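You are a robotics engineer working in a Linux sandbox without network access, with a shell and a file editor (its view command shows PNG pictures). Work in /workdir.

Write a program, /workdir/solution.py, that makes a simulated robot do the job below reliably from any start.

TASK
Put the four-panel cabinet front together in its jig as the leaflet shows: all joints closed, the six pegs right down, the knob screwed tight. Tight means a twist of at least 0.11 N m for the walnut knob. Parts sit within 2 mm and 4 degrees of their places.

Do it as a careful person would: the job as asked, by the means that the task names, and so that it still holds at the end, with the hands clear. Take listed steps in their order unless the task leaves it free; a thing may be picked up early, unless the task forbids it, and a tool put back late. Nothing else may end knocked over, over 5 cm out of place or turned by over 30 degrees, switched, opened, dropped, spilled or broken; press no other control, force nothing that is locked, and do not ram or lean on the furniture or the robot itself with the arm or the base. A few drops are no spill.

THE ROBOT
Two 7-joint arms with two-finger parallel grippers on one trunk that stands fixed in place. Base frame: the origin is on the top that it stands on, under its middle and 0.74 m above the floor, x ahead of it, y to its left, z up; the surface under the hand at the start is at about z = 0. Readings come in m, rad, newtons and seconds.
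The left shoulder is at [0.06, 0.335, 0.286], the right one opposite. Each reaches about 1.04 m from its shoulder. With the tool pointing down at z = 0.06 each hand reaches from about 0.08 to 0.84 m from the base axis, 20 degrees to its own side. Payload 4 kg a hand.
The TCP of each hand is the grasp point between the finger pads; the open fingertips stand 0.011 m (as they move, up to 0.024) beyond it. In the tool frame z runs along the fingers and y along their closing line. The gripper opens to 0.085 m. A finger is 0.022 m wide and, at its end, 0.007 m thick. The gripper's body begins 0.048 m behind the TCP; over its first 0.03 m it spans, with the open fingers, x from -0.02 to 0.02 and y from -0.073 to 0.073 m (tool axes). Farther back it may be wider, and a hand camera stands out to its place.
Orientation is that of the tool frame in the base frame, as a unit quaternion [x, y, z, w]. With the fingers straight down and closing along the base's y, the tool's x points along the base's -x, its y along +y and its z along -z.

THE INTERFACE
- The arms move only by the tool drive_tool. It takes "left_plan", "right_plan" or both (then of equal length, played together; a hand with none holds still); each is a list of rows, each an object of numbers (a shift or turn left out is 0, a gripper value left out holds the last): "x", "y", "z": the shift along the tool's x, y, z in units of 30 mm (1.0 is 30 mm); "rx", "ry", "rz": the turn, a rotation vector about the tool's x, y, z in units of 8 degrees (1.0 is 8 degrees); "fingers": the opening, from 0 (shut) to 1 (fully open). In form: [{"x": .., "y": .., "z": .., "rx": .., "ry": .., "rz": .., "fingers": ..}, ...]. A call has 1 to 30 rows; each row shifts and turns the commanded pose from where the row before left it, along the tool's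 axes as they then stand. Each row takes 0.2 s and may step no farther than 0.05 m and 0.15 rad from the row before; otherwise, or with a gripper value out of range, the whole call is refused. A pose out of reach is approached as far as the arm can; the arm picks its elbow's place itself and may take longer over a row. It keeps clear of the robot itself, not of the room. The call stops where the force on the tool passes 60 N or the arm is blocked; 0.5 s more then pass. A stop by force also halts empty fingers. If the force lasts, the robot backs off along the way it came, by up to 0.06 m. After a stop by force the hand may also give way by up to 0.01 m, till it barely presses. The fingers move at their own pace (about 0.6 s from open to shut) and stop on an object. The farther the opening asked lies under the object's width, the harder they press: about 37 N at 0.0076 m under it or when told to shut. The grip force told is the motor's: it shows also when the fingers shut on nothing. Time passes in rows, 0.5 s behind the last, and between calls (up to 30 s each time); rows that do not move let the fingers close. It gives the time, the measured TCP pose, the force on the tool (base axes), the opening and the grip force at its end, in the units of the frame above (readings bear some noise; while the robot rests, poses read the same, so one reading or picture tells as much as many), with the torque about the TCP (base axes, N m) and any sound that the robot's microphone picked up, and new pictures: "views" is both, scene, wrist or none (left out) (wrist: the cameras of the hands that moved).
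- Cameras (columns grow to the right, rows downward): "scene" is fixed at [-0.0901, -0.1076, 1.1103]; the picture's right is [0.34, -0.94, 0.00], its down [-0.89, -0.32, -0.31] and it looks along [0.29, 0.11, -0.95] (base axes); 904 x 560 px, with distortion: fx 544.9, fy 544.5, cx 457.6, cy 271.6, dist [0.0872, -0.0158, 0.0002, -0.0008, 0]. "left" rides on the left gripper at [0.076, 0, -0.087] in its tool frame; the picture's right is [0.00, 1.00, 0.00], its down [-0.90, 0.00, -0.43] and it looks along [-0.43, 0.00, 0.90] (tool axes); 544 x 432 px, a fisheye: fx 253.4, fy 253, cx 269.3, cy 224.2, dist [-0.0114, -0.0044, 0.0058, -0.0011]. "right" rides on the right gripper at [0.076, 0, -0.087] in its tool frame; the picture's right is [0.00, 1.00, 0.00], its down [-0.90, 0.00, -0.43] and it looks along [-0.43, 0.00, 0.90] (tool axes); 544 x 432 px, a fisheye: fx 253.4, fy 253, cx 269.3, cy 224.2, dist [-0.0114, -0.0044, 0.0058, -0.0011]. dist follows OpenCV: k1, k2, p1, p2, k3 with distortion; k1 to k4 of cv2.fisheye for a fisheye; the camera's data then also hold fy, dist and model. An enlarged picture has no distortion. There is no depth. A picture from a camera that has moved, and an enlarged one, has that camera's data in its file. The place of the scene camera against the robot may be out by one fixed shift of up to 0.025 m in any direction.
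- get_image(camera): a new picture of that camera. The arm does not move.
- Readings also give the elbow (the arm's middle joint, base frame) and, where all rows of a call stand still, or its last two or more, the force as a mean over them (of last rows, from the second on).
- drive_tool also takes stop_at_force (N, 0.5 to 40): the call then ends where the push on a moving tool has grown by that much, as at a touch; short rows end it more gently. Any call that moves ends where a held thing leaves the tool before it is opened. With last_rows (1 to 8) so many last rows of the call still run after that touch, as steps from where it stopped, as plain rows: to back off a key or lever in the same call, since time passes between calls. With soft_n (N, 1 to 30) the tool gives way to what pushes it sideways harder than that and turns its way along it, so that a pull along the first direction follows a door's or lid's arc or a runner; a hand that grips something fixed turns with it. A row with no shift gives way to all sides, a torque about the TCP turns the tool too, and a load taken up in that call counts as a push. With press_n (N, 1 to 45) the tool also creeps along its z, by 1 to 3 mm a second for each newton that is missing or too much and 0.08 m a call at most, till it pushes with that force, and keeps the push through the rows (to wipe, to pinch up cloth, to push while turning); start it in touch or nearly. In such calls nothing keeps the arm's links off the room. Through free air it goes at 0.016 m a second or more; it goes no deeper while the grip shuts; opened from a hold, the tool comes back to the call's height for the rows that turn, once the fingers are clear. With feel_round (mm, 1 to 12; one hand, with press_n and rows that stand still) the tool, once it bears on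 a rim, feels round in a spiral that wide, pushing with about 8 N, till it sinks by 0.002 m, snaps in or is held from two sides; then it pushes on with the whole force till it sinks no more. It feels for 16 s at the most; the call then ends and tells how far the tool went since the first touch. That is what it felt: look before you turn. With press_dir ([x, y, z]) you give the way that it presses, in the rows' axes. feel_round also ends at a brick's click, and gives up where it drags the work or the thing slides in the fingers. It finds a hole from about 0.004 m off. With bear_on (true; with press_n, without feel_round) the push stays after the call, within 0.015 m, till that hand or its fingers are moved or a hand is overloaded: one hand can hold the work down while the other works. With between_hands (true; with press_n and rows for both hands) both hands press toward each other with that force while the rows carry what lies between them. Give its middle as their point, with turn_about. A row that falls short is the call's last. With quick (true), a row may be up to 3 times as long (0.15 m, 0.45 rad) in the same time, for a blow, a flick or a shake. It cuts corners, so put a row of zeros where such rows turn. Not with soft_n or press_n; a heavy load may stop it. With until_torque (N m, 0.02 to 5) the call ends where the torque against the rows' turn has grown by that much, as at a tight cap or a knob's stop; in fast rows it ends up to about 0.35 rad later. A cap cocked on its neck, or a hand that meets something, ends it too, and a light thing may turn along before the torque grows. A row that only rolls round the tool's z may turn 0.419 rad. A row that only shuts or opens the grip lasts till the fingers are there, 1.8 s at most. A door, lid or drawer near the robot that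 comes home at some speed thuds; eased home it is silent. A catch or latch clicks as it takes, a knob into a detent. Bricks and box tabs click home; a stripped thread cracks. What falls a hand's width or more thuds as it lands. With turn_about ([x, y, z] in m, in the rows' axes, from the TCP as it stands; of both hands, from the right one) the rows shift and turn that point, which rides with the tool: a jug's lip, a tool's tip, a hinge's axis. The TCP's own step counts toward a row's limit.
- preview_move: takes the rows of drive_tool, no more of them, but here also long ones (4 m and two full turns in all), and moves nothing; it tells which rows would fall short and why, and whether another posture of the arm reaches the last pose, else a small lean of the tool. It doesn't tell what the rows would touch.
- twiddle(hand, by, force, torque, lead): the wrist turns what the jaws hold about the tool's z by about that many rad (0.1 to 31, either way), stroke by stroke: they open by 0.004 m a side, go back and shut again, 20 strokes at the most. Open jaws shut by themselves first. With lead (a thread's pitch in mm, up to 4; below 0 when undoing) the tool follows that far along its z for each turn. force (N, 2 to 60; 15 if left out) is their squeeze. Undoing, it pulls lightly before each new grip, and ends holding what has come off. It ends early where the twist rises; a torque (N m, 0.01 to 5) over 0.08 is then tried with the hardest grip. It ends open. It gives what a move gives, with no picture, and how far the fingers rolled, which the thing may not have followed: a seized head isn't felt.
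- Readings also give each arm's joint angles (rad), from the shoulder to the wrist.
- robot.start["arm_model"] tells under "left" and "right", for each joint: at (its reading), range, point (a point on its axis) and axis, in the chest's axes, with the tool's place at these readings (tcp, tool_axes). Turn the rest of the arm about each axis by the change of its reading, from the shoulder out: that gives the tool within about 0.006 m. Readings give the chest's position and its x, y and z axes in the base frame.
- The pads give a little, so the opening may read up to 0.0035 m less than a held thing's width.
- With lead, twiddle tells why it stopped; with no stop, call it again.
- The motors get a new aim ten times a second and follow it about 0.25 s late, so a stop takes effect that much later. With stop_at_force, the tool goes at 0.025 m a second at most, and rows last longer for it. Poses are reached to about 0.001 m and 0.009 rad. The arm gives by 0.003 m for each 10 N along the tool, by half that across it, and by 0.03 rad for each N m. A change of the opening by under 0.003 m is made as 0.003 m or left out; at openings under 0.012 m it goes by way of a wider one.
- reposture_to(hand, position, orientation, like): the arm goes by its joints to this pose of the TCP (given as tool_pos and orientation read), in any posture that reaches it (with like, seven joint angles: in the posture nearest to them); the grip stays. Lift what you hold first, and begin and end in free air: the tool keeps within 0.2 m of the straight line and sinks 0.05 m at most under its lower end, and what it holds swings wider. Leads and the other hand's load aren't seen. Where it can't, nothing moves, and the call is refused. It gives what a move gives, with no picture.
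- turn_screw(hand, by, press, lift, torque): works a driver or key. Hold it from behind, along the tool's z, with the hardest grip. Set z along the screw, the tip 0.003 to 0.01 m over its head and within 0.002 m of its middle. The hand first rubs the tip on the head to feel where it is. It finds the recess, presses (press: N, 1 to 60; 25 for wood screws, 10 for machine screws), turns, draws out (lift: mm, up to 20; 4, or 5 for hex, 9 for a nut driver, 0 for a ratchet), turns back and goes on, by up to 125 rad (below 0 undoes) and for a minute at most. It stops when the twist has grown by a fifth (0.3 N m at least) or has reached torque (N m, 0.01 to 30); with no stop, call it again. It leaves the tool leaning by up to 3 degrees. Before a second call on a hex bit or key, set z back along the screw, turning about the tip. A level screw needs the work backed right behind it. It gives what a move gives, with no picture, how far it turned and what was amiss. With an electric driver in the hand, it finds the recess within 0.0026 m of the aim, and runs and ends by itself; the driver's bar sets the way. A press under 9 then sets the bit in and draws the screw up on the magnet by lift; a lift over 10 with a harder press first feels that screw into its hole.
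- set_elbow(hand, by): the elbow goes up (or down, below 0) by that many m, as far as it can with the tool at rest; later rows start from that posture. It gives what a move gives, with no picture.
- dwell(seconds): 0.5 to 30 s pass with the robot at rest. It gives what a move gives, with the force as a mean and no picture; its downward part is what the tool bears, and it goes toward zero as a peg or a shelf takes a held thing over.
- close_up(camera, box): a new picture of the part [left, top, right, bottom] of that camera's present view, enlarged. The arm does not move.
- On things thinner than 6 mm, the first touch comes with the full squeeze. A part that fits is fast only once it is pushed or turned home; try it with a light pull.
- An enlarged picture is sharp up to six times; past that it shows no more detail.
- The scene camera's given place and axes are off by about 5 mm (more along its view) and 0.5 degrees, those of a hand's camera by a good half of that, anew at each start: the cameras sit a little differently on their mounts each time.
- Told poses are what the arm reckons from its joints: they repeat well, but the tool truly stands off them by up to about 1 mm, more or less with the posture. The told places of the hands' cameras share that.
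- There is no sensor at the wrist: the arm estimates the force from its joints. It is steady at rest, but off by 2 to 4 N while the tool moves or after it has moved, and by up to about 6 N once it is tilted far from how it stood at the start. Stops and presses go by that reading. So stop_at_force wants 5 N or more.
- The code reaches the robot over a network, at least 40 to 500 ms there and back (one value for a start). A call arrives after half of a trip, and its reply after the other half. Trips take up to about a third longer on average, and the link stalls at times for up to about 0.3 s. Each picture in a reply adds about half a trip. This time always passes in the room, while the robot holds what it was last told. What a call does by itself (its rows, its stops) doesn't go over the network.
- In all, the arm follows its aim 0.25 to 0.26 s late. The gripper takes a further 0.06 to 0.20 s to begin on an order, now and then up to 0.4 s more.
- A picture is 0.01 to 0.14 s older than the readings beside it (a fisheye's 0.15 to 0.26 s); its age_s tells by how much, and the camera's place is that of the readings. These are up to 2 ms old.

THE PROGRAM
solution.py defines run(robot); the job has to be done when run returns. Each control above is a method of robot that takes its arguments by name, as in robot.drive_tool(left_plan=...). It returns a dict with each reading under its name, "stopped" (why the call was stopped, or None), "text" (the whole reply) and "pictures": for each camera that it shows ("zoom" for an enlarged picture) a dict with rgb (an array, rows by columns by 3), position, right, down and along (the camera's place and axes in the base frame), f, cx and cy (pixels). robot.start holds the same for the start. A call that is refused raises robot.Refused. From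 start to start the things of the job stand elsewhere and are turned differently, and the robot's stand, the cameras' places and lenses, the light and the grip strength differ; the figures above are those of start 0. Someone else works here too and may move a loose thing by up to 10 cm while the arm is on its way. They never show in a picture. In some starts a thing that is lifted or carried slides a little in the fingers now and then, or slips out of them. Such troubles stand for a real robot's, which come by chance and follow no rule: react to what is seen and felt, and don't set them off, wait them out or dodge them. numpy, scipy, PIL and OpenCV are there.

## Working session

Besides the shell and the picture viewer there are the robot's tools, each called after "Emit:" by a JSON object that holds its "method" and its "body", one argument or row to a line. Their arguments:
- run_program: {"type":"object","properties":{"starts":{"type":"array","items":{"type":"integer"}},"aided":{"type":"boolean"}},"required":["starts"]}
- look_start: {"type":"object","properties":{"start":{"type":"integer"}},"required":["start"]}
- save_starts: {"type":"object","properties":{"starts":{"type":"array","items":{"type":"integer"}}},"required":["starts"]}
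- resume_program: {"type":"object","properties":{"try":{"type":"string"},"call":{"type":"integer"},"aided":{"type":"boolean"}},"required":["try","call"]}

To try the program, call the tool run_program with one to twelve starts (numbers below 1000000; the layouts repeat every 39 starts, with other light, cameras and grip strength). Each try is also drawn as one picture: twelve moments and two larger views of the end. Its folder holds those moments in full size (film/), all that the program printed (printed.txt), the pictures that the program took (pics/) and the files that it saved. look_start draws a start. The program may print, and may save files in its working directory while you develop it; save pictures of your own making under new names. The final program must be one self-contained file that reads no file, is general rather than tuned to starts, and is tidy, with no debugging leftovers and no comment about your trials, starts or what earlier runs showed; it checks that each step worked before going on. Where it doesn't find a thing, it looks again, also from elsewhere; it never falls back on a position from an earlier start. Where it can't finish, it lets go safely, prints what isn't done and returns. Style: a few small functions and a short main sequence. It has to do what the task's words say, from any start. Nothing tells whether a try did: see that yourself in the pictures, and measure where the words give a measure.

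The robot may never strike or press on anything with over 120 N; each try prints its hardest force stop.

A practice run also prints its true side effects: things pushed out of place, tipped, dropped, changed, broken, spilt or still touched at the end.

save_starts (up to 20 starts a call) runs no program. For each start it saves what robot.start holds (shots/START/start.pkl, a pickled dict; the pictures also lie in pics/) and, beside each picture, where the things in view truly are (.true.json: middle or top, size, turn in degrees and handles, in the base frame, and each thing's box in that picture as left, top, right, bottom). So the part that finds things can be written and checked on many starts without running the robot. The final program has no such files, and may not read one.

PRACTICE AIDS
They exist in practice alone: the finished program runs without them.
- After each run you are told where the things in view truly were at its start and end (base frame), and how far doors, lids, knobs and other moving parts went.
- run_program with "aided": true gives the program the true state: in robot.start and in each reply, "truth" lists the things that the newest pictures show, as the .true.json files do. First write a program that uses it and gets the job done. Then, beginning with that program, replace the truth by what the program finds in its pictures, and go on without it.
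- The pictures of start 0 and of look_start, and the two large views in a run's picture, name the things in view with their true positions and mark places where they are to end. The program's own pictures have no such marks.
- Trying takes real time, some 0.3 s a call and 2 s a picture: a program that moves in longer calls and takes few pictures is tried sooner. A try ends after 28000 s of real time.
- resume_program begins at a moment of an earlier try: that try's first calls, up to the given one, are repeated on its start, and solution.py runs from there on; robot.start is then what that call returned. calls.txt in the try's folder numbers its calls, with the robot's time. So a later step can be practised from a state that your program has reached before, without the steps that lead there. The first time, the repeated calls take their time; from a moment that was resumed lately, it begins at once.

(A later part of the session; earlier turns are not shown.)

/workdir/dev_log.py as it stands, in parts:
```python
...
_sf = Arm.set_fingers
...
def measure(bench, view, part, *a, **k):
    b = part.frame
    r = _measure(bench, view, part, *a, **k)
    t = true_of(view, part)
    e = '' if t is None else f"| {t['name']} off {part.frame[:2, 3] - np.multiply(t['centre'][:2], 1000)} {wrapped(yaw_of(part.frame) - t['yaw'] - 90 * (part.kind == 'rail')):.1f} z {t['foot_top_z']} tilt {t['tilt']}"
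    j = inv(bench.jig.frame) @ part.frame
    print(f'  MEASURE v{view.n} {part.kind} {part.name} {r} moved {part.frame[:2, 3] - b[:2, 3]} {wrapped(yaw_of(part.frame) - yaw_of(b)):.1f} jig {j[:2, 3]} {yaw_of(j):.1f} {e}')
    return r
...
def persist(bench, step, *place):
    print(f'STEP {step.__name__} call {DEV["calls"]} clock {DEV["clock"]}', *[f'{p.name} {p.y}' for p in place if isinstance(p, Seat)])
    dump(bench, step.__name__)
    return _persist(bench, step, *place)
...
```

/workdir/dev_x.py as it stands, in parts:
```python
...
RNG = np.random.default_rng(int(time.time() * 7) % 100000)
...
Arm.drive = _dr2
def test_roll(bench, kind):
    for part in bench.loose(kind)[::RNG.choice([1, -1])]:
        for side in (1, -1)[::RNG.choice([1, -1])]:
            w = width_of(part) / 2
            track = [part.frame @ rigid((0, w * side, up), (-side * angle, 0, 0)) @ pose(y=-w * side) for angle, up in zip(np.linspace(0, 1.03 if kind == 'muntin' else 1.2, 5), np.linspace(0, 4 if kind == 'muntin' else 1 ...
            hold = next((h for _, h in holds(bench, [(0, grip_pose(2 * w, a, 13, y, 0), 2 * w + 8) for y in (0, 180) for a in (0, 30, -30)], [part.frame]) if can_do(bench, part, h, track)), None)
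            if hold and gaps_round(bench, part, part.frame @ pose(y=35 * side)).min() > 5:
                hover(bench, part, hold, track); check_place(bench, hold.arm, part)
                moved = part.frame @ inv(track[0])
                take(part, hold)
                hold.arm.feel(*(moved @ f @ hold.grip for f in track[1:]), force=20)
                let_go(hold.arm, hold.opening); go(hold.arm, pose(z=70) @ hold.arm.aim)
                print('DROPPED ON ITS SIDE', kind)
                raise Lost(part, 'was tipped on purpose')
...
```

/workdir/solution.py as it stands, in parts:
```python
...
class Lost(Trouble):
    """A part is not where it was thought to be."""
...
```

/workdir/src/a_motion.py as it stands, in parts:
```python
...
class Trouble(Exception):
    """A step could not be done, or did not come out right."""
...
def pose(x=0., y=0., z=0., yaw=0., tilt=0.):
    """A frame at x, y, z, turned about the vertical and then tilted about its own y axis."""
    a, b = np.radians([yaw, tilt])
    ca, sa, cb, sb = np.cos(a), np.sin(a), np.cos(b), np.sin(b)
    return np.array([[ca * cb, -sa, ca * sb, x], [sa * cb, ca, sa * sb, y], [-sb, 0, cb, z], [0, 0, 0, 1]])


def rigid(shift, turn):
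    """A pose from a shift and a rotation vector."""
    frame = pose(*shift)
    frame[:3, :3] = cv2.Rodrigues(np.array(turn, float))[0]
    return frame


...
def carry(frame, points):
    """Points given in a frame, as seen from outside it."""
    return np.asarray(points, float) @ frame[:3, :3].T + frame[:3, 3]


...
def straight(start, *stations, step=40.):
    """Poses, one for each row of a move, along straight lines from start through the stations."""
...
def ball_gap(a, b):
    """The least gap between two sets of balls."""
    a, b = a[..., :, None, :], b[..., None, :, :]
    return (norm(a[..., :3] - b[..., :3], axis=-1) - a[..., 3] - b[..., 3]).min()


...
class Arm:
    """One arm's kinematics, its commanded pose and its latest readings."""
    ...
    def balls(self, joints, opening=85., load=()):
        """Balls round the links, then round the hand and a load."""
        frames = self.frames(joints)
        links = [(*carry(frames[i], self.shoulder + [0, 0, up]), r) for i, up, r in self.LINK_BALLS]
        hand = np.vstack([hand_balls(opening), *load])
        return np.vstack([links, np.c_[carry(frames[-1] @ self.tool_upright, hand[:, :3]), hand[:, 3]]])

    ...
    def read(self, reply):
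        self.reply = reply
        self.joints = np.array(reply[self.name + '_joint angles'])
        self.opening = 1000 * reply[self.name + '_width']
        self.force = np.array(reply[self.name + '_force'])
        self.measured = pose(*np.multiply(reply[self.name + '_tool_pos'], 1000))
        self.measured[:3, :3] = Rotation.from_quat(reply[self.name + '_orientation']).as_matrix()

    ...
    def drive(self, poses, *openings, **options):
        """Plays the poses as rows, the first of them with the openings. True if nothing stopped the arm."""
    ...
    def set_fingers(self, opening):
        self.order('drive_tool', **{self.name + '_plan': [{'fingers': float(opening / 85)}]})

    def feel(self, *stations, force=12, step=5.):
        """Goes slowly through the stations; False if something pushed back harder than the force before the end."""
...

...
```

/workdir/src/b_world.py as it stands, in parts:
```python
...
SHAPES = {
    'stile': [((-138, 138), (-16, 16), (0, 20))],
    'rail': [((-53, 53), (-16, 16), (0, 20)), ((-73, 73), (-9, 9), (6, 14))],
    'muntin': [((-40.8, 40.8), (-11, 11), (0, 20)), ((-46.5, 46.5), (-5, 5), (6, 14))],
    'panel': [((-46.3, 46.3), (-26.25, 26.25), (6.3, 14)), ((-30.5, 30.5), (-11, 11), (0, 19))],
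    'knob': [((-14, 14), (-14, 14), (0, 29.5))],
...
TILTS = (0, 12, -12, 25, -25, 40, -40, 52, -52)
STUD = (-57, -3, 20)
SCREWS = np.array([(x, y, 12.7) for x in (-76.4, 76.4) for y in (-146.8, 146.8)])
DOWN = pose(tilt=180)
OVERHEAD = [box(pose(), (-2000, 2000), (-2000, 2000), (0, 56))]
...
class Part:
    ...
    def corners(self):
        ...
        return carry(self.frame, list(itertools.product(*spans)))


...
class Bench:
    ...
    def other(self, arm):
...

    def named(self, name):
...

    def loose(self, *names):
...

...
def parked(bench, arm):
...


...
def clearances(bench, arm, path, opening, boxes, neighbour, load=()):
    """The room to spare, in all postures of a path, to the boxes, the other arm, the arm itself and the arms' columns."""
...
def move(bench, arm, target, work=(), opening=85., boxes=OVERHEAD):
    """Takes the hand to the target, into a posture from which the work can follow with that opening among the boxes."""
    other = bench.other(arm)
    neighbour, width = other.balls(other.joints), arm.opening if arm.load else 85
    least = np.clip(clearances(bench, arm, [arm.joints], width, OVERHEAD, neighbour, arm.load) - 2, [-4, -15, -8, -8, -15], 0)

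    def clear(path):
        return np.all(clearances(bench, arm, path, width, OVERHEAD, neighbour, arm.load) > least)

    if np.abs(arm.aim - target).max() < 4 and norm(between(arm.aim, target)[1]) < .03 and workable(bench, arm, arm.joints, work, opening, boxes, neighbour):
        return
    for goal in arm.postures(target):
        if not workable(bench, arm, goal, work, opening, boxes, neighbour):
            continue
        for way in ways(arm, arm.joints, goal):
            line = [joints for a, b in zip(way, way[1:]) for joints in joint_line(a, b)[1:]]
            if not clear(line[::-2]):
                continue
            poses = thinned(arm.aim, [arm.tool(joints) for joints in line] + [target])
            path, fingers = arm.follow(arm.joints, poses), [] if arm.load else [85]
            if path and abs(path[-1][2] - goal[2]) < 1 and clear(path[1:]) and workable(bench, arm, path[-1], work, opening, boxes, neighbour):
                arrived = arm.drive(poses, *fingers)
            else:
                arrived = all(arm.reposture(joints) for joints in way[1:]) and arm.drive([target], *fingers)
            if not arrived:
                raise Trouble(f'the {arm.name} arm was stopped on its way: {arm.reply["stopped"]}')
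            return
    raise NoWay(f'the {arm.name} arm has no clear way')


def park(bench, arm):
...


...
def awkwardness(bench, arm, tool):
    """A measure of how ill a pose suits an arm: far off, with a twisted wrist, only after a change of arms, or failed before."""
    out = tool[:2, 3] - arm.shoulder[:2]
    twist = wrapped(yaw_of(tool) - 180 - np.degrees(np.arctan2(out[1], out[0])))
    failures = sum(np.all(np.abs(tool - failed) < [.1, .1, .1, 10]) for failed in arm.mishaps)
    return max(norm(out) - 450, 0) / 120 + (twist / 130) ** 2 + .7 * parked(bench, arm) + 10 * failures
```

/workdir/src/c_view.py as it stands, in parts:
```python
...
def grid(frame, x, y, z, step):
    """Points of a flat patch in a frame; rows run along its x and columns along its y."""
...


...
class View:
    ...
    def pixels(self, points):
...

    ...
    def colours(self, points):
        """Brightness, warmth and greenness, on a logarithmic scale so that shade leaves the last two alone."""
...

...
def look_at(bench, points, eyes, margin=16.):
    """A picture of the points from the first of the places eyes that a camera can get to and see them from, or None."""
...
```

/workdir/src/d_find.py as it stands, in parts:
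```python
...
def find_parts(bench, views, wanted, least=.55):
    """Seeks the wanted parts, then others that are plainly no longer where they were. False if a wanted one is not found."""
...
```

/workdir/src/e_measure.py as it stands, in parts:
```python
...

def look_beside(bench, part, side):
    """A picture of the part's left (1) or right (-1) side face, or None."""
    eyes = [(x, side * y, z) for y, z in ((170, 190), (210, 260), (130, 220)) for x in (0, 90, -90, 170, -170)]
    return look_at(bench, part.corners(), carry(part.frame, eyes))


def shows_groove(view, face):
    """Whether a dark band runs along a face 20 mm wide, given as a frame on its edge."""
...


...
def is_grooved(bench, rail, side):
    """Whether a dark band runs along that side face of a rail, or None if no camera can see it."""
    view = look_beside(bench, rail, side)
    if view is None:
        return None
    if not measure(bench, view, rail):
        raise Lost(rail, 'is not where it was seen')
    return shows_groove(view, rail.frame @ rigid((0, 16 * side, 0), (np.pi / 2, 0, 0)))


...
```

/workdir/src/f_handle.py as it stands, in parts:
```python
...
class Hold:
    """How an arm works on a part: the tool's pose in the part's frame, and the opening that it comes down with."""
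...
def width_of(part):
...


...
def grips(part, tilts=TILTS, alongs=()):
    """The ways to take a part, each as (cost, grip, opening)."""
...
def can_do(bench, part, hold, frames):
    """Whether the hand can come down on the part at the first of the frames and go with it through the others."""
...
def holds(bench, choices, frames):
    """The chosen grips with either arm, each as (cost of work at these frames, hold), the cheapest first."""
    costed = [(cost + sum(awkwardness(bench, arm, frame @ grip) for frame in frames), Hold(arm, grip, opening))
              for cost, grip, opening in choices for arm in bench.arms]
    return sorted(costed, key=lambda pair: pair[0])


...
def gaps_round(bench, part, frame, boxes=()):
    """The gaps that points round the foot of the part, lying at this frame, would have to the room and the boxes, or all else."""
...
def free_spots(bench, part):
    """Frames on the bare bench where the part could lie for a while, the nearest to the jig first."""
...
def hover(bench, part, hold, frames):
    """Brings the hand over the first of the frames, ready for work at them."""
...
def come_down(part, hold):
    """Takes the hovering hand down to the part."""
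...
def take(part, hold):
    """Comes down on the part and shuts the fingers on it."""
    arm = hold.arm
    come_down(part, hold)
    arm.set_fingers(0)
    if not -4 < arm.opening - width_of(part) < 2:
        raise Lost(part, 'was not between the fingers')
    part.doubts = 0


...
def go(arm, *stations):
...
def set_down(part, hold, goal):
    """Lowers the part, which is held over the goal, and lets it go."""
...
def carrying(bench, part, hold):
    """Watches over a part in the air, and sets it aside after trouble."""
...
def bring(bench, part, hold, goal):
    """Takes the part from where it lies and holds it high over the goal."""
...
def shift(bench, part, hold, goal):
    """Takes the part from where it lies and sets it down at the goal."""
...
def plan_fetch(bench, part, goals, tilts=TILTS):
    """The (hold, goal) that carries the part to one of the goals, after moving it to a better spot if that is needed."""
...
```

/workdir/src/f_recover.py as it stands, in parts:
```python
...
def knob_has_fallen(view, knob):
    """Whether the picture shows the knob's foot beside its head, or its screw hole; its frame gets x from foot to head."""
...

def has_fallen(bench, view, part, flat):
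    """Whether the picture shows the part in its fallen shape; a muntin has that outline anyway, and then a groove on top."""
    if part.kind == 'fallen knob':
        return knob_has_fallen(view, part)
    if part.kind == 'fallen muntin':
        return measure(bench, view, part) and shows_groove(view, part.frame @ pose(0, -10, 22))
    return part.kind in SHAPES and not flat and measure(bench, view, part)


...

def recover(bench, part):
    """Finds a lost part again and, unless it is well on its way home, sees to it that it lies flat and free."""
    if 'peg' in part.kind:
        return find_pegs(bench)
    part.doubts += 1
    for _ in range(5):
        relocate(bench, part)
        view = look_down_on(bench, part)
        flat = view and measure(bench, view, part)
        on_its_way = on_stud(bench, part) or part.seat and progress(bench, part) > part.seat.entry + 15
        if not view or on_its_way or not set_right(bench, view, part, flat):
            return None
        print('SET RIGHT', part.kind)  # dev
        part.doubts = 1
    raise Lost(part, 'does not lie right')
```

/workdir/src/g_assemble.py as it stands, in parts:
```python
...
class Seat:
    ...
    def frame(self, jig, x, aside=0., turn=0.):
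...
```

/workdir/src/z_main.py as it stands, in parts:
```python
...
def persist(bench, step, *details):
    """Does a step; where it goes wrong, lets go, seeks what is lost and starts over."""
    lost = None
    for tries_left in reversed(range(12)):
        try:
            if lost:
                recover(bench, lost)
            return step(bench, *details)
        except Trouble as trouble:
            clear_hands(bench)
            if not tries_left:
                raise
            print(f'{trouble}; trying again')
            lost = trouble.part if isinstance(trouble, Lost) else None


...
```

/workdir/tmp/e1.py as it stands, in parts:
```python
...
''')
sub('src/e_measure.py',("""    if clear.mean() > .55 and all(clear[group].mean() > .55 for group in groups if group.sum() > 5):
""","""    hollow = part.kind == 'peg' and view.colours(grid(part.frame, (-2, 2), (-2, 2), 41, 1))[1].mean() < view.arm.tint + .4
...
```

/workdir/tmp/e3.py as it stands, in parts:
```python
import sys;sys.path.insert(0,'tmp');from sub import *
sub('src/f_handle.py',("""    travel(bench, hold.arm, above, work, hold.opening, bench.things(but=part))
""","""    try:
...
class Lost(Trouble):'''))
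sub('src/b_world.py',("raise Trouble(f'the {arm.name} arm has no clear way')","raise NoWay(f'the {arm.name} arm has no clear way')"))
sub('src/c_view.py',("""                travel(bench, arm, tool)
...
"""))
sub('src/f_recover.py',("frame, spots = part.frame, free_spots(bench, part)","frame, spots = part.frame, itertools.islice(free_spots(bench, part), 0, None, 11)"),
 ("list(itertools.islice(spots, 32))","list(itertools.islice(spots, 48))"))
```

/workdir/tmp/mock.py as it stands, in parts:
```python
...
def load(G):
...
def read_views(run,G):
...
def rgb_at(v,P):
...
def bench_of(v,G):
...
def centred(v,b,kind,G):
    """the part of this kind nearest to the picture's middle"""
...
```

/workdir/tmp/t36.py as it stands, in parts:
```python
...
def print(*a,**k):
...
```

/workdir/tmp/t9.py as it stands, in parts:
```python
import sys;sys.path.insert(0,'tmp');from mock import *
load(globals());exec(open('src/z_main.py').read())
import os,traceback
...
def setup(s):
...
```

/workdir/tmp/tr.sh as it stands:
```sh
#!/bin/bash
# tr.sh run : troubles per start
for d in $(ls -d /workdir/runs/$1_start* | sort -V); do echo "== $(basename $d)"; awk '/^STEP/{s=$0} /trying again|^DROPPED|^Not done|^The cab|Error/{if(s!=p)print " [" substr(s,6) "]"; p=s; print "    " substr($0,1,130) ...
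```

```bash
cd /workdir && python3 tmp/vw.py tmp/o.jpg 013_start13:57,59,60,62 017_start112:32,36; ls start0/pics; grep -A3 'STEP.*panel' runs/013_start13/printed.txt | grep -i 'STEP' ; grep 'PUSH\|TRUE\|Not done' runs/013_start13/printed.txt | tail -12 | cut -c1-150
```

```text
000_left.json
000_left.png
000_right.json
000_right.png
000_scene.json
000_scene.png
STEP install call 148 clock 306.5 panel 57
STEP install call 171 clock 349.8 panel -57
STEP install call 260 clock 527.9 panel 57
STEP install call 293 clock 592.5 panel -57
   TRUE raised panel [0.385, -0.056, 0.022] 90.0 x-home 0.3
PUSH muntin reached 0.2
   TRUE muntin bar [0.353, 0.059, 0.022] -89.0 x-home 0.3
PUSH muntin reached 1.66
   TRUE muntin bar [0.353, -0.055, 0.022] -90.0 x-home 0.3
PUSH panel reached 0.08
   TRUE raised panel [0.32, 0.058, 0.022] -90.0 x-home -0.7
PUSH panel reached 0.88
   TRUE raised panel [0.32, -0.056, 0.022] -90.0 x-home -0.7
PUSH knob stile reached 0.84
   TRUE knob stile [0.285, 0.002, 0.026] 90.0 x-home 1.3
Not done, because the peg is not where it was thought to be. Not fitted: knob, peg, peg, peg, peg, peg, peg.
```

View /workdir/tmp/o.jpg

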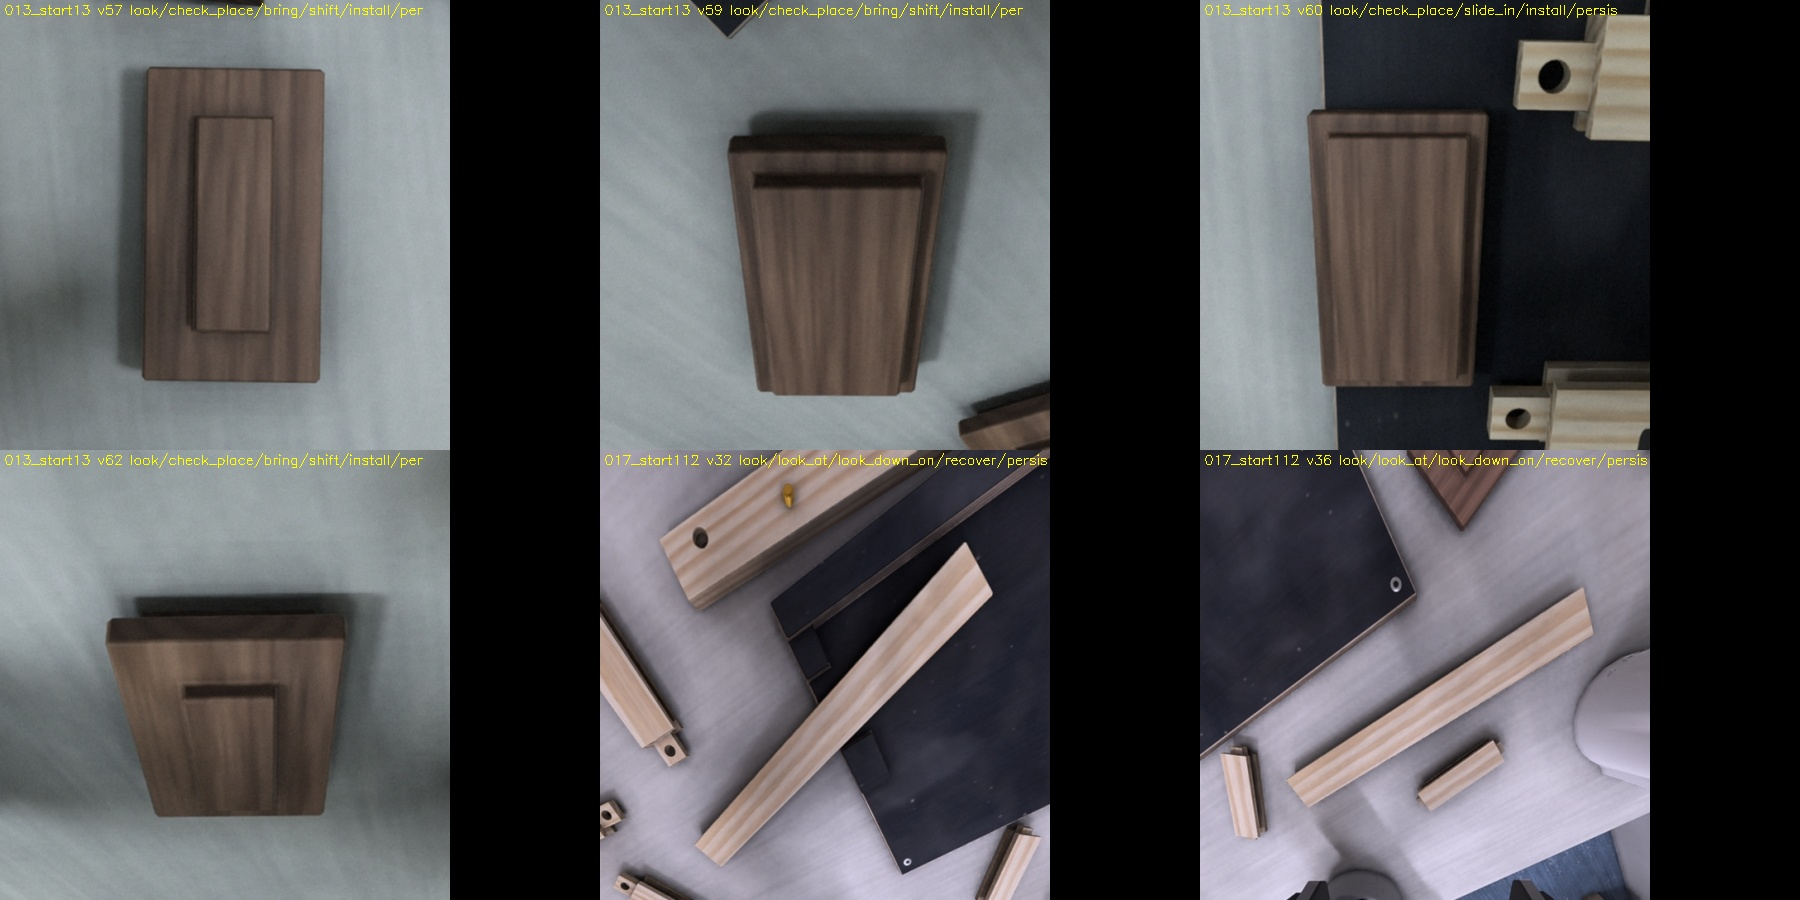

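```bash
cd /workdir && cat > tmp/t38.py <<'EOF'
import sys;sys.path.insert(0,'tmp');from mock import *
load(globals())
def steps(view,panel):
    bright=view.colours(grid(panel.frame,(-44,44),(-8,8),17,.5))[0].mean(1)
    rise=np.abs(bright[3:]-bright[:-3]);out=np.abs(np.linspace(-43.25,43.25,len(rise)))
    return [rise[np.abs(out-end)<2.5].max() for end in (30.5,40)]
ims=[];R=[]
for d in sorted(glob.glob('runs/01[3467]_start*')):
    V=read_views(d[5:],globals())
    for v in V:
        if not hasattr(v,'tint'): v.tint=0;v.armjig=None
        if 'look_down_on' in v.tag and 'recover' in v.tag or 'check_place' in v.tag:
            b=bench_of(v,globals());k=centred(v,b,'panel',globals())
            h,w=v.picture['rgb'].shape[:2]
            if norm(v.pixels(k.frame[:3,3]+[0,0,15])-[w/2,h/2])>60 or not measure(b,v,k): continue
            e=carry(inv(k.frame),v.camera[:3,3]);top='recover' in v.tag and 'look_down' in v.tag
            f,bk=steps(v,k);R.append((f-bk,d[5:],v.n,top,round(f,2),round(bk,2),e.round()))
            if top or f<bk+.05:
                im=cv2.resize(rgb_at(v,grid(k.frame,(-50,50),(-30,30),17,.5)),(150,250));cv2.putText(im,f'{d[5:8]}.{d[14:]} {v.n}',(2,12),0,.4,(0,255,255));cv2.putText(im,f'{f:.2f} {bk:.2f}',(2,244),0,.4,(0,255,255));ims.append(im)
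R.sort(key=lambda r:r[0]);print(len(R))
for r in R[:14]: print(r[1:])
print([r[4:6] for r in R if r[3]])
while len(ims)%12: ims.append(ims[0]*0)
cv2.imwrite('tmp/o.jpg',np.vstack([np.hstack(ims[i:i+12]) for i in range(0,len(ims),12)]))
EOF
python3 tmp/t38.py | sed 's/np.float[0-9]*//g'
```

```text
267
('013_start13', 60, False, (0.01), (0.82), array([ 74.,   0., 207.]))
('013_start22', 42, False, (0.28), (0.02), array([  8.,  -1., 231.]))
('014_start75', 57, False, (0.31), (0.02), array([   2., -177.,  146.]))
('013_start24', 55, False, (0.37), (0.03), array([ 12.,  -0., 232.]))
('013_start13', 57, False, (0.35), (0.01), array([ 10.,  -2., 227.]))
('014_start57', 56, False, (0.42), (0.06), array([  9.,  -1., 235.]))
('016_start112', 70, False, (0.38), (0.02), array([-34.,  -7., 226.]))
('014_start57', 54, False, (0.4), (0.02), array([ 55., -94., 218.]))
('014_start13', 54, False, (0.41), (0.02), array([  8.,  -1., 226.]))
('013_start16', 42, False, (0.44), (0.04), array([  9.,   4., 235.]))
('014_start69', 61, False, (0.42), (0.02), array([ 36.,  -2., 233.]))
('013_start5', 55, False, (0.46), (0.03), array([-32.,  -9., 231.]))
('016_start69', 60, True, (0.46), (0.03), array([  2.,  -0., 262.]))
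('016_start49', 70, False, (0.47), (0.02), array([-34.,  -5., 226.]))
[((0.46), (0.03)), ((0.49), (0.02)), ((0.56), (0.02)), ((0.6), (0.03)), ((0.63), (0.03)), ((0.63), (0.02)), ((0.74), (0.02)), ((0.77), (0.03)), ((0.78), (0.03))]
```

View /workdir/tmp/o.jpg

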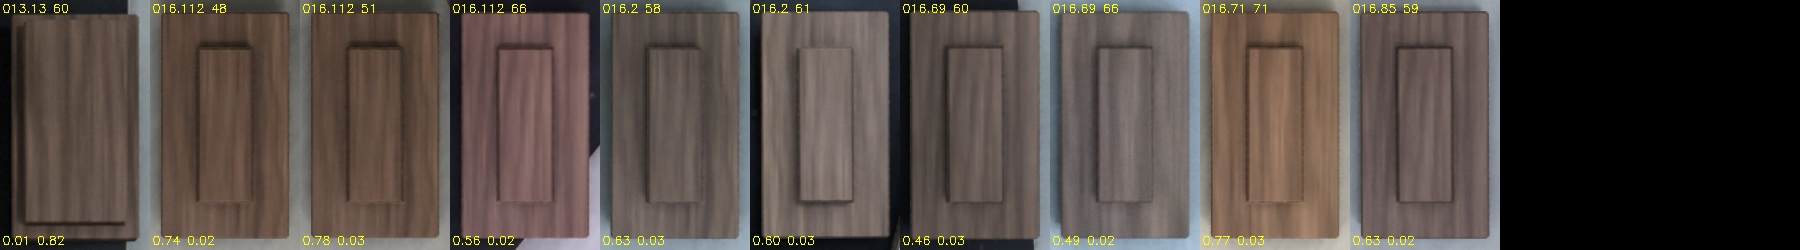

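```bash
cd /workdir && cat > tmp/e4.py <<'EOF'
import sys;sys.path.insert(0,'tmp');from sub import *
sub('src/b_world.py',("""    neighbour, width = other.balls(other.joints), arm.opening if arm.load else 85
    least = np.clip(clearances(bench, arm, [arm.joints], width, OVERHEAD, neighbour, arm.load) - 2, [-4, -15, -8, -8, -15], 0)
""","""    neighbour, laden = (other.balls(other.joints, other.opening, load) for load in ((), other.load))
    width = arm.opening if arm.load else 85
    least = np.clip(clearances(bench, arm, [arm.joints], width, OVERHEAD, laden, arm.load) - 2, [-4, -15, -8, -8, -15], 0)
"""),("clearances(bench, arm, path, width, OVERHEAD, neighbour, arm.load) > least","clearances(bench, arm, path, width, OVERHEAD, laden, arm.load) > least"),
("STUD = (-57, -3, 20)\n","STUD = (-57, -3, 20)\nMEETING = (420, 0, 260)\n"))
sub('src/f_handle.py',('''    """Comes down on the part and shuts the fingers on it."""
    arm = hold.arm
    come_down(part, hold)
    arm.set_fingers(0)
    if not -4 < arm.opening - width_of(part) < 2:
''','''    """Comes down on the part and shuts the fingers on it; one that leans feels wider."""
    arm = hold.arm
    come_down(part, hold)
    arm.set_fingers(0)
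    if not -4 < arm.opening - width_of(part) < (7 if part.doubts > 1 else 2):
'''))
sub('src/e_measure.py',('''def look_beside(bench, part, side):
    """A picture of the part's left (1) or right (-1) side face, or None."""
    eyes = [(x, side * y, z) for y, z in ((170, 190), (210, 260), (130, 220)) for x in (0, 90, -90, 170, -170)]
    return look_at(bench, part.corners(), carry(part.frame, eyes))


''',''),("""    view = look_beside(bench, rail, side)
""","""    eyes = [(x, side * y, z) for y, z in ((170, 190), (210, 260), (130, 220)) for x in (0, 90, -90, 170, -170)]
    view = look_at(bench, rail.corners(), carry(rail.frame, eyes))
"""))
cut('src/f_recover.py','def has_fallen(','def recover(','''def lies_on_side(bench, view, part, flat):
    """Whether the picture shows the part in its fallen shape; a muntin has that outline anyway, and then a groove on top."""
    if part.kind == 'fallen knob':
        return knob_has_fallen(view, part)
    if part.kind == 'fallen muntin':
        return measure(bench, view, part) and shows_groove(view, part.frame @ pose(0, -10, 22))
    return part.kind in SHAPES and not flat and measure(bench, view, part)


def lies_face_down(view, part):
    """Whether a panel shows no end of its raised field, or a stile no peg holes. The other parts have no face."""
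    if part.kind == 'panel':
        ends = np.array([view.colours(grid(part.frame, (x - 3.5, x + 3.5), (-8, 8), 17, .5))[0].mean(1) for x in (-30.5, 30.5)])
        print('FACE', np.abs(ends[:, 3:] - ends[:, :-3]).max())  # dev
        return np.abs(ends[:, 3:] - ends[:, :-3]).max() < .12
    if part.kind == 'stile':
        bright = np.reshape([view.colours(grid(part.frame, (x - 8, x + 8), (-11, 11), 20, .5))[0] for x in (-114, 0, 114)], (3, -1))
        print('FACE', np.median(bright, axis=1) - np.percentile(bright, 6, axis=1))  # dev
        return np.median(np.median(bright, axis=1) - np.percentile(bright, 6, axis=1)) < .3
    return False


def lay_aside(bench, part, spots, tilts=TILTS):
    """Takes the part to one of a choice of the spots."""
    shift(bench, part, *plan_fetch(bench, part, list(itertools.islice(spots, 0, 500, 11)), tilts))


def meeting(part, arm, angle):
    """A part's frame in the air before the trunk, rolled by half the angle so that the arm has it from its own side."""
    return rigid(MEETING, (-arm.side * np.radians(angle / 2), 0, 0)) @ pose(z=-np.max(SHAPES[part.kind], (0, 2))[2] / 2)


def withdraw(hold):
    arm = hold.arm
    arm.drive([arm.aim] * 3 + straight(arm.aim, arm.aim @ pose(z=-90), step=25), hold.opening)


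def take_over(bench, part, arm):
    """Grips, by its free end, a part that the other hand holds out; returns the hold."""
    for _, grip, opening in sorted(grips(part, alongs=(28, -28)), key=lambda choice: choice[0]):
        tool = part.frame @ grip
        with contextlib.suppress(NoWay):
            move(bench, arm, tool @ pose(z=-80), [tool], opening)
            arm.set_fingers(opening)
            if arm.feel(tool):
                arm.set_fingers(0)
            if abs(arm.opening - width_of(part)) < 4:
                return Hold(arm, grip, opening)
            withdraw(Hold(arm, grip, opening))
            break
    raise Trouble(f'the {arm.name} hand could not take the {part.kind} over')


def hand_over(bench, part, angle):
    """Turns a part about its length by passing it from hand to hand, and lays it down; one that is ill to get at is only laid aside."""
    choices = ((hold, meeting(part, hold.arm, angle) @ pose(yaw=yaw))
               for _, hold in holds(bench, grips(part, alongs=(28, -28)), [part.frame]) if can_do(bench, part, hold, [part.frame]) for yaw in (0, 180))
    giver, goal = next(((hold, goal) for hold, goal in choices if can_do(bench, part, hold, [goal])), (None, None))
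    if giver is None:
        return lay_aside(bench, part, free_spots(bench, part))
    turned, arm = Part(part.kind.split()[-1], doubts=2), bench.other(giver.arm)
    turned.frame = meeting(turned, arm, angle)
    bring(bench, part, giver, goal)
    with carrying(bench, part, giver):
        go(giver.arm, goal @ giver.grip)
        taker = take_over(bench, turned, arm)
    withdraw(giver)
    part.kind = turned.kind
    part.frame = next((spot for spot in free_spots(bench, part) if can_do(bench, part, taker, [spot])), part.frame)
    with carrying(bench, part, taker):
        hover(bench, part, taker, [part.frame])
        return set_down(part, taker, part.frame)


def set_right(bench, view, part, flat):
    """Works on a part that has fallen over, that leans or that was missed twice. False if there is no need."""
    kind, part.kind = part.kind, 'fallen ' + part.kind
    try:
        fallen = lies_on_side(bench, view, part, flat)
        if fallen and kind == 'knob':
            lay_aside(bench, part, (spot @ pose(0, 0, 15, 0, -78) @ pose(z=-15) for spot in free_spots(bench, part)), (39, -39))
        elif fallen:
            hand_over(bench, part, 90)
    finally:
        part.kind = kind
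    if fallen:
        return True
    if flat and lies_face_down(view, part):
        hand_over(bench, part, 180)
    elif not flat or part.doubts > 1:
        part.doubts = 2
        find_parts(bench, [look(bench, view.arm)], [part])
        lay_aside(bench, part, free_spots(bench, part))
    else:
        return False
    return True


''')
EOF
python3 tmp/e4.py && cat > tmp/t36.py <<'EOF'
import sys;A=sys.argv[1:];sys.argv=sys.argv[:1];__name__='x'
exec(open('tmp/t9.py').read())
import types
look=lambda b,a,*x:types.SimpleNamespace(arm=a)
LOG=[]
def wrap(n):
    f=globals()[n]
    def g(*a,**k):
        LOG.append(n);return f(*a,**k)
    globals()[n]=g
for n in('shift','drag'): wrap(n)
_to=take_over;_sf=Arm.set_fingers
def take_over(b,p,a):
    Arm.set_fingers=lambda s,o:_sf(s,o or width_of(p))
    try: h=_to(b,p,a)
    finally: Arm.set_fingers=_sf
    o=b.other(a);LOG.append(f'{a.name[0]} tilt {a.aim[0,2]:.1f}/{o.aim[0,2]:.1f} gap {ball_gap(a.balls(a.joints,h.opening),o.balls(o.joints,o.opening)):.0f}');return h
rng=np.random.default_rng(int(A[0]))
for s in map(int,A):
  for kind in('stile','fallen stile','fallen rail','fallen muntin','panel'):
    robot,bench=setup(s);park(bench,bench.arms[0]);park(bench,bench.arms[1])
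    p=bench.named(kind.split()[-1]);p.kind=kind
    for i in range(999):
        f=pose(*(p.frame[:2,3]+rng.normal(size=2)*60),0,rng.uniform(0,360))
        if gaps_round(bench,p,f).min()>3 and bench.jig.frame[1,3]+590>f[1,3]: break
    p.frame=f;t=time.time();LOG.clear();c=robot.clock
    for i in range(4):
        try: hand_over(bench,p,90 if 'fallen' in kind else 180)
        except Trouble as e: LOG.append(str(e));p.kind=kind
        if 'tilt' in LOG[-1]: break
    print(s,kind,f[:2,3].round(),LOG,p.frame[:2,3].round(),round(robot.clock-c),robot.rep,round(time.time()-t,1),flush=True)
EOF
(timeout 550 python3 tmp/t36.py 1 7 22 30 > tmp/a.txt 2>&1 &) ; timeout 550 python3 tmp/t36.py 3 13 26 36 | cut -c1-200; sleep 5; cut -c1-200 tmp/a.txt
```

```text
3 stile [495. 318.] ['r tilt 0.0/0.0 gap 35'] [153. 140.] 50 1 0.5
3 fallen stile [353. 292.] ['r tilt 0.0/-0.0 gap 31'] [153. 140.] 55 3 0.5
3 fallen rail [424. 482.] ['r tilt 0.0/0.0 gap 31'] [153. 100.] 71 3 0.5
3 fallen muntin [124. -42.] ['r tilt 0.0/0.0 gap 32'] [153. 100.] 74 3 0.5
3 panel [ 367. -122.] ['l tilt 0.0/-0.0 gap 35'] [153. 100.] 59 1 0.6
13 stile [353. 213.] ['r tilt 0.0/0.0 gap 35'] [153.   0.] 61 2 0.6
13 fallen stile [324. 198.] ['r tilt 0.0/0.0 gap 31'] [153.   0.] 59 2 0.5
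13 fallen rail [310. 350.] ['r tilt 0.0/-0.0 gap 31'] [153.   0.] 53 2 0.6
13 fallen muntin [ 408. -276.] ['l tilt 0.0/0.0 gap 33'] [153.   0.] 59 2 0.6
13 panel [ 356. -245.] ['l tilt 0.0/0.0 gap 35'] [153.   0.] 65 0 0.6
26 stile [-15. 141.] ['l tilt 0.0/-0.0 gap 35'] [513. 200.] 62 0 1.4
26 fallen stile [50. 94.] ['r tilt 0.0/0.2 gap 39'] [113. 120.] 87 5 1.0
26 fallen rail [266. 419.] ['r tilt 0.0/0.2 gap 39'] [153.  40.] 56 1 0.6
26 fallen muntin [ 521. -357.] ['l tilt 0.0/-0.0 gap 33'] [153.   0.] 42 0 0.6
26 panel [ 293. -328.] ['l tilt 0.0/-0.4 gap 31'] [153.   0.] 55 0 0.6
36 stile [-33. 275.] ['the right arm has no clear way', 'the right arm has no clear way', 'the right arm has no clear way', 'the right arm has no clear way'] [-33. 275.] 58 0 4.3
36 fallen stile [238. 234.] ['l tilt 0.0/0.0 gap 31'] [153.  80.] 60 1 0.7
36 fallen rail [204. 505.] ['r tilt 0.0/-0.2 gap 39'] [153.   0.] 42 0 0.6
36 fallen muntin [ 252. -406.] ['l tilt 0.0/0.2 gap 38'] [153.   0.] 71 2 0.6
36 panel [ 324. -236.] ['l tilt 0.0/0.0 gap 35'] [153.   0.] 61 1 0.6
1 stile [482.  84.] ['shift', 'r tilt 0.0/-0.0 gap 35'] [513. 200.] 69 1 4.0
1 fallen stile [510.  38.] ['r tilt 0.0/0.0 gap 31'] [513. 200.] 62 0 1.3
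1 fallen rail [248. 286.] ['r tilt 0.0/-0.2 gap 39'] [153.   0.] 41 0 0.6
1 fallen muntin [ 463. -484.] ['l tilt 0.0/-0.0 gap 33'] [153.   0.] 52 1 0.6
1 panel [ 278. -238.] ['r tilt 0.0/0.0 gap 35'] [153.   0.] 60 1 0.6
7 stile [244. 388.] ['r tilt 0.0/-0.2 gap 36'] [153. 160.] 54 2 1.1
7 fallen stile [344. 242.] ['drag', 'the plain stile had to be drawn clear', 'r tilt 0.0/0.0 gap 31'] [153. 160.] 71 2 4.2
7 fallen rail [159. 430.] ['r tilt 0.0/-0.4 gap 41'] [153.  80.] 68 3 0.7
7 fallen muntin [172. -63.] ['l tilt 0.0/-0.0 gap 33'] [153.   0.] 58 2 0.6
7 panel [ 412. -247.] ['l tilt 0.0/0.0 gap 35'] [153.  40.] 62 0 0.6
22 stile [ 507. -297.] ['l tilt 0.0/0.0 gap 35'] [553.  80.] 63 0 1.9
22 fallen stile [ 482. -247.] ['drag', 'the plain stile had to be drawn clear', 'l tilt 0.0/-0.0 gap 31'] [553.  80.] 61 0 4.8
22 fallen rail [279. 120.] ['r tilt 0.0/0.0 gap 31'] [433.   0.] 68 1 1.2
22 fallen muntin [ 185. -545.] ['l tilt 0.0/0.0 gap 32'] [ 153. -160.] 52 0 0.7
22 panel [ 346. -423.] ['l tilt 0.0/-0.0 gap 35'] [ 153. -200.] 59 1 0.6
30 stile [343. 190.] ['r tilt 0.0/-0.2 gap 36'] [153.  80.] 55 3 0.6
30 fallen stile [325. 203.] ['r tilt 0.0/0.0 gap 31'] [153.  80.] 63 3 0.6
```

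```bash
cd /workdir && cat > tmp/e5.py <<'EOF'
import sys;sys.path.insert(0,'tmp');from sub import *
sub('src/b_world.py',("+ .7 * parked(bench, arm) + 10 * failures","+ .7 * parked(bench, arm) + 100 * failures"))
sub('src/f_handle.py',('''each as (cost of work at these frames, hold), the cheapest first."""''','''each as (cost of work at these frames, hold), the cheapest first; none that failed twice."""'''),
("    return sorted(costed, key=lambda pair: pair[0])","    return sorted((pair for pair in costed if pair[0] < 190), key=lambda pair: pair[0])"))
sub('src/z_main.py',("""    lost = None
    for tries_left""","""    lost = None
    for arm in bench.arms:
        arm.mishaps.clear()
    for tries_left"""))
s=open('dev_x.py').read();s=s[:s.index('def test_roll')]
s+='''class Flat(str):
    def split(s): return ['fallen ' + s]
_assemble = assemble
def assemble(bench):
    tests = [('stile', 90), ('stile', 180), ('panel', 180), ('rail', 90), ('muntin', 90)]
    for i in RNG.choice(5, 2, replace=False):
        kind, angle = tests[i]
        once = [1]
        def provoke(bench):
            if once:
                once.pop(); part = bench.loose(kind)[RNG.integers(2)]
                part.kind = Flat(kind) if angle == 90 else kind
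                try: hand_over(bench, part, angle)
                finally: part.kind = kind
                print('DROPPED BY HANDS', kind, angle)
                raise Lost(part, 'was turned on purpose')
        persist(bench, provoke)
    _assemble(bench)
'''
open('dev_x.py','w').write(s)
EOF
python3 tmp/e5.py; ./mk.sh dev_log.py dev_x.py; python3 tmp/t9.py 0 5 | tail -3; grep -n "dump(bench" solution.py; python3 - <<'EOF'
import ast,builtins
src=open('/workdir/solution.py').read();t=ast.parse(src)
defs={n.id for n in ast.walk(t) if isinstance(n,ast.Name) and isinstance(n.ctx,ast.Store)}|{n.name for n in ast.walk(t) if isinstance(n,(ast.FunctionDef,ast.ClassDef))}|{n.arg for n in ast.walk(t) if isinstance(n,ast.arg)}|{(a.asname or a.name) for n in ast.walk(t) if isinstance(n,(ast.Import,ast.ImportFrom)) for a in n.names}|{n.name for n in ast.walk(t) if isinstance(n,ast.ExceptHandler)}
print({n.id for n in ast.walk(t) if isinstance(n,ast.Name)}-defs-set(dir(builtins)))
EOF
```

```text
1782 solution.py
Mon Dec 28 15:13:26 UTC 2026
0 [313.  50.] clock 896 calls 337 rep 0 0 detours [] cpu 5.8
5 [313.   0.] clock 911 calls 334 rep 2 19 detours [] cpu 5.6
1728:def dump(bench, name):
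1734:    dump(bench, step.__name__)
set()
```

Emit:
{"method": "run_program", "body": {
  "starts": [112,69,2],
  "aided": true
}}

```text
start 112: the program ran to its end; ended at 1718 s after 642 calls; force stops 0; side effects: none; picture: runs/018_start112/film.png
truly, at the start (base frame, m): plain stile middle [0.228, 0.206, 0.01], turned 13.0 degrees; knob stile middle [0.493, 0.017, 0.014], turned 84.0 degrees; end rail middle [0.297, 0.334, 0.01], turned -66.0 degrees; double-grooved rail middle [0.424, 0.382, 0.01], turned -7.0 degrees; end rail middle [0.492, 0.229, 0.01], turned -92.0 degrees; muntin bar middle [0.175, 0.017, 0.01], turned -37.0 degrees; raised panel middle [0.377, -0.277, 0.01], turned -86.0 degrees; raised panel middle [0.275, -0.286, 0.01], turned -73.0 degrees; muntin bar middle [0.088, -0.174, 0.01], turned -84.0 degrees; raised panel middle [0.349, -0.413, 0.01], turned -67.0 degrees; raised panel middle [0.223, -0.422, 0.01], turned -107.0 degrees; draw peg middle [0.5, -0.274, 0.029], turned -101.0 degrees; draw peg middle [0.493, -0.308, 0.029], turned -101.0 degrees; draw peg middle [0.487, -0.342, 0.029], turned -101.0 degrees; draw peg middle [0.481, -0.377, 0.029], turned -101.0 degrees; draw peg middle [0.474, -0.411, 0.029], turned -101.0 degrees
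truly, at the end (base frame, m): plain stile middle [0.422, -0.048, 0.022], turned -90.0 degrees; knob stile middle [0.285, -0.047, 0.026], turned 90.0 degrees; end rail middle [0.353, -0.162, 0.022], turned 90.0 degrees; double-grooved rail middle [0.353, -0.048, 0.022], turned -90.0 degrees; end rail middle [0.354, 0.066, 0.022], turned -90.0 degrees; muntin bar middle [0.353, 0.009, 0.022], turned -90.0 degrees; raised panel middle [0.321, -0.104, 0.022], turned -90.0 degrees; raised panel middle [0.321, 0.009, 0.022], turned -90.0 degrees; muntin bar middle [0.353, -0.105, 0.022], turned -90.0 degrees; raised panel middle [0.384, -0.105, 0.022], turned 90.0 degrees; raised panel middle [0.384, 0.009, 0.022], turned 90.0 degrees; draw peg middle [0.416, -0.162, 0.035], turned -101.0 degrees; draw peg middle [0.416, -0.048, 0.035], turned -56.0 degrees; draw peg middle [0.416, 0.066, 0.035], turned -34.0 degrees; draw peg middle [0.291, 0.067, 0.035], turned -33.0 degrees; draw peg middle [0.29, -0.048, 0.035], turned -54.0 degrees

start 69: the program ran to its end; ended at 83 s after 51 calls; force stops 0; side effects: none; picture: runs/018_start69/film.png
truly, at the start (base frame, m): plain stile middle [0.415, 0.198, 0.01], turned 1.0 degrees; knob stile middle [0.35, 0.273, 0.014], turned 2.0 degrees; end rail middle [0.27, 0.348, 0.01], turned 76.0 degrees; double-grooved rail middle [0.652, 0.344, 0.01], turned -158.0 degrees; end rail middle [0.269, 0.503, 0.01], turned 151.0 degrees; muntin bar middle [0.214, -0.479, 0.01], turned 160.0 degrees; raised panel middle [0.345, -0.238, 0.01], turned -101.0 degrees; raised panel middle [0.256, -0.237, 0.01], turned -95.0 degrees; muntin bar middle [0.138, -0.101, 0.01], turned -24.0 degrees; raised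 panel middle [0.335, -0.372, 0.01], turned -91.0 degrees; raised panel middle [0.162, -0.37, 0.01], turned -97.0 degrees; draw peg middle [0.461, -0.242, 0.029], turned -101.0 degrees; draw peg middle [0.455, -0.276, 0.029], turned -101.0 degrees; draw peg middle [0.448, -0.31, 0.029], turned -101.0 degrees; draw peg middle [0.441, -0.345, 0.029], turned -101.0 degrees; draw peg middle [0.434, -0.379, 0.029], turned -101.0 degrees
truly, at the end (base frame, m): plain stile middle [0.415, 0.198, 0.01], turned 1.0 degrees; knob stile middle [0.35, 0.273, 0.014], turned 2.0 degrees; end rail middle [0.27, 0.348, 0.01], turned 76.0 degrees; double-grooved rail middle [0.652, 0.344, 0.01], turned -158.0 degrees; end rail middle [0.269, 0.503, 0.01], turned 151.0 degrees; muntin bar middle [0.214, -0.479, 0.01], turned 160.0 degrees; raised panel middle [0.345, -0.238, 0.01], turned -101.0 degrees; raised panel middle [0.256, -0.237, 0.01], turned -95.0 degrees; muntin bar middle [0.138, -0.101, 0.01], turned -24.0 degrees; raised panel middle [0.335, -0.372, 0.01], turned -91.0 degrees; raised panel middle [0.162, -0.37, 0.01], turned -97.0 degrees; draw peg middle [0.461, -0.242, 0.029], turned -101.0 degrees; draw peg middle [0.455, -0.276, 0.029], turned -101.0 degrees; draw peg middle [0.448, -0.31, 0.029], turned -101.0 degrees; draw peg middle [0.441, -0.345, 0.029], turned -101.0 degrees; draw peg middle [0.434, -0.379, 0.029], turned -101.0 degrees

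start 2: the program ran to its end; ended at 1460 s after 628 calls; force stops 0; side effects: none; picture: runs/018_start2/film.png
truly, at the start (base frame, m): plain stile middle [0.187, 0.136, 0.01], turned -163.0 degrees; knob stile middle [0.504, 0.203, 0.014], turned -179.0 degrees; end rail middle [0.485, 0.326, 0.01], turned -152.0 degrees; double-grooved rail middle [0.426, 0.141, 0.01], turned -99.0 degrees; end rail middle [0.251, 0.321, 0.01], turned -12.0 degrees; muntin bar middle [0.487, -0.605, 0.01], turned -96.0 degrees; raised panel middle [0.326, -0.323, 0.01], turned -87.0 degrees; raised panel middle [0.207, -0.34, 0.01], turned -68.0 degrees; muntin bar middle [0.22, -0.562, 0.01], turned 24.0 degrees; raised panel middle [0.333, -0.455, 0.01], turned -87.0 degrees; raised panel middle [0.228, -0.466, 0.01], turned -98.0 degrees; draw peg middle [0.409, -0.329, 0.029], turned -90.0 degrees; draw peg middle [0.409, -0.364, 0.029], turned -90.0 degrees; draw peg middle [0.409, -0.399, 0.029], turned -90.0 degrees; draw peg middle [0.409, -0.434, 0.029], turned -90.0 degrees; draw peg middle [0.409, -0.469, 0.029], turned -90.0 degrees
truly, at the end (base frame, m): plain stile middle [0.422, -0.098, 0.022], turned -90.0 degrees; knob stile middle [0.285, -0.099, 0.026], turned 90.0 degrees; end rail middle [0.353, 0.016, 0.022], turned -90.0 degrees; double-grooved rail middle [0.353, -0.098, 0.022], turned -90.0 degrees; end rail middle [0.353, -0.212, 0.022], turned 90.0 degrees; muntin bar middle [0.353, -0.155, 0.022], turned -90.0 degrees; raised panel middle [0.384, -0.041, 0.022], turned -90.0 degrees; raised panel middle [0.321, -0.155, 0.022], turned 90.0 degrees; muntin bar middle [0.353, -0.041, 0.022], turned 90.0 degrees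; raised panel middle [0.384, -0.155, 0.022], turned 90.0 degrees; raised panel middle [0.321, -0.041, 0.022], turned 90.0 degrees; draw peg middle [0.416, -0.212, 0.035], turned -57.0 degrees; draw peg middle [0.416, -0.098, 0.035], turned 169.0 degrees; draw peg middle [0.416, 0.016, 0.035], turned -56.0 degrees; draw peg middle [0.291, 0.015, 0.035], turned -34.0 degrees; draw peg middle [0.29, -0.099, 0.035], turned 12.0 degrees
```

```bash
cd /workdir; tmp/tr.sh 018; grep -B8 -A1 'Error' runs/018_start69/printed.txt | cut -c1-200; grep -h '^FACE\|SET RIGHT\|KNOBFOOT\|^PATCH\|^RECT' runs/018_start*/printed.txt | cut -c1-80 | paste -s | tr '\t' ';' | sed -E 's/(\.[0-9]{2})[0-9]+/\1/g'
```

```text
== 018_start2
x[provoke call 47 clock 87.1]
xDROPPED BY HANDS panel 180
xthe panel was turned on purpose; trying again
x[provoke call 95 clock 214.3]
xDROPPED BY HANDS stile 180
xthe stile was turned on purpose; trying again
xDROPPED ON PURPOSE stile [ 591.1 -477.4  126.4]
x2    the stile slipped out of the fingers; trying again
x[drive_peg call 498 clock 1052.5]
xDROPPED ON PURPOSE peg [ 437.3 -226.6  161.5]
xthe peg slipped out of the fingers; trying again
x[close_up_joints call 622 clock 1451.2 knob stile 0]
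xThe cabinet front is together.
== 018_start69
x[provoke call 49 clock 79.3]
x_pickle.PicklingError: Can't pickle <class '<run_path>.Flat'>: import of module '<run_path>' failed
== 018_start112
x[provoke call 48 clock 103.8]
xDROPPED BY HANDS panel 180
xthe panel was turned on purpose; trying again
x[provoke call 100 clock 266.1]
xDROPPED BY HANDS stile 180
xthe stile was turned on purpose; trying again
xthe stile does not lie right; trying again
xthe stile slipped out of the fingers; trying again
x[close_up_joints call 636 clock 1706.0 knob stile 0]
xThe cabinet front is together.
  File "solution.py", line 1064, in check_place
    if not (measure(bench, look(bench, arm, part.corners()), part) or part.doubts > 1 or part.kind == 'fallen knob'):
                           ~~~~^^^^^^^^^^^^^^^^^^^^^^^^^^^^
  File "solution.py", line 545, in look
    return View(bench, arm, bench.robot.close_up(camera=arm.name, box=[*low.tolist(), *high.tolist()])['pictures']['zoom'])
  File "solution.py", line 1685, in _vi
    with open('views.pkl', 'ab') as f: pickle.dump(rec, f)
                                       ~~~~~~~~~~~^^^^^^^^
_pickle.PicklingError: Can't pickle <class '<run_path>.Flat'>: import of module '<run_path>' failed

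FACE 0.01;SET RIGHT panel;FACE 0.58;SET RIGHT stile;SET RIGHT stile;SET RIGHT stile;SET RIGHT stile;SET RIGHT stile;SET RIGHT stile;SET RIGHT stile;FACE [1.95 2.24 2.13];FACE 0.01;SET RIGHT panel;FACE 0.54;SET RIGHT stile;SET RIGHT stile;SET RIGHT stile;FACE [2.66 2.69 2.68];PATCH 150 297;PATCH 45 249;RECT (447.05, -240.99) 40.30 6.36
```

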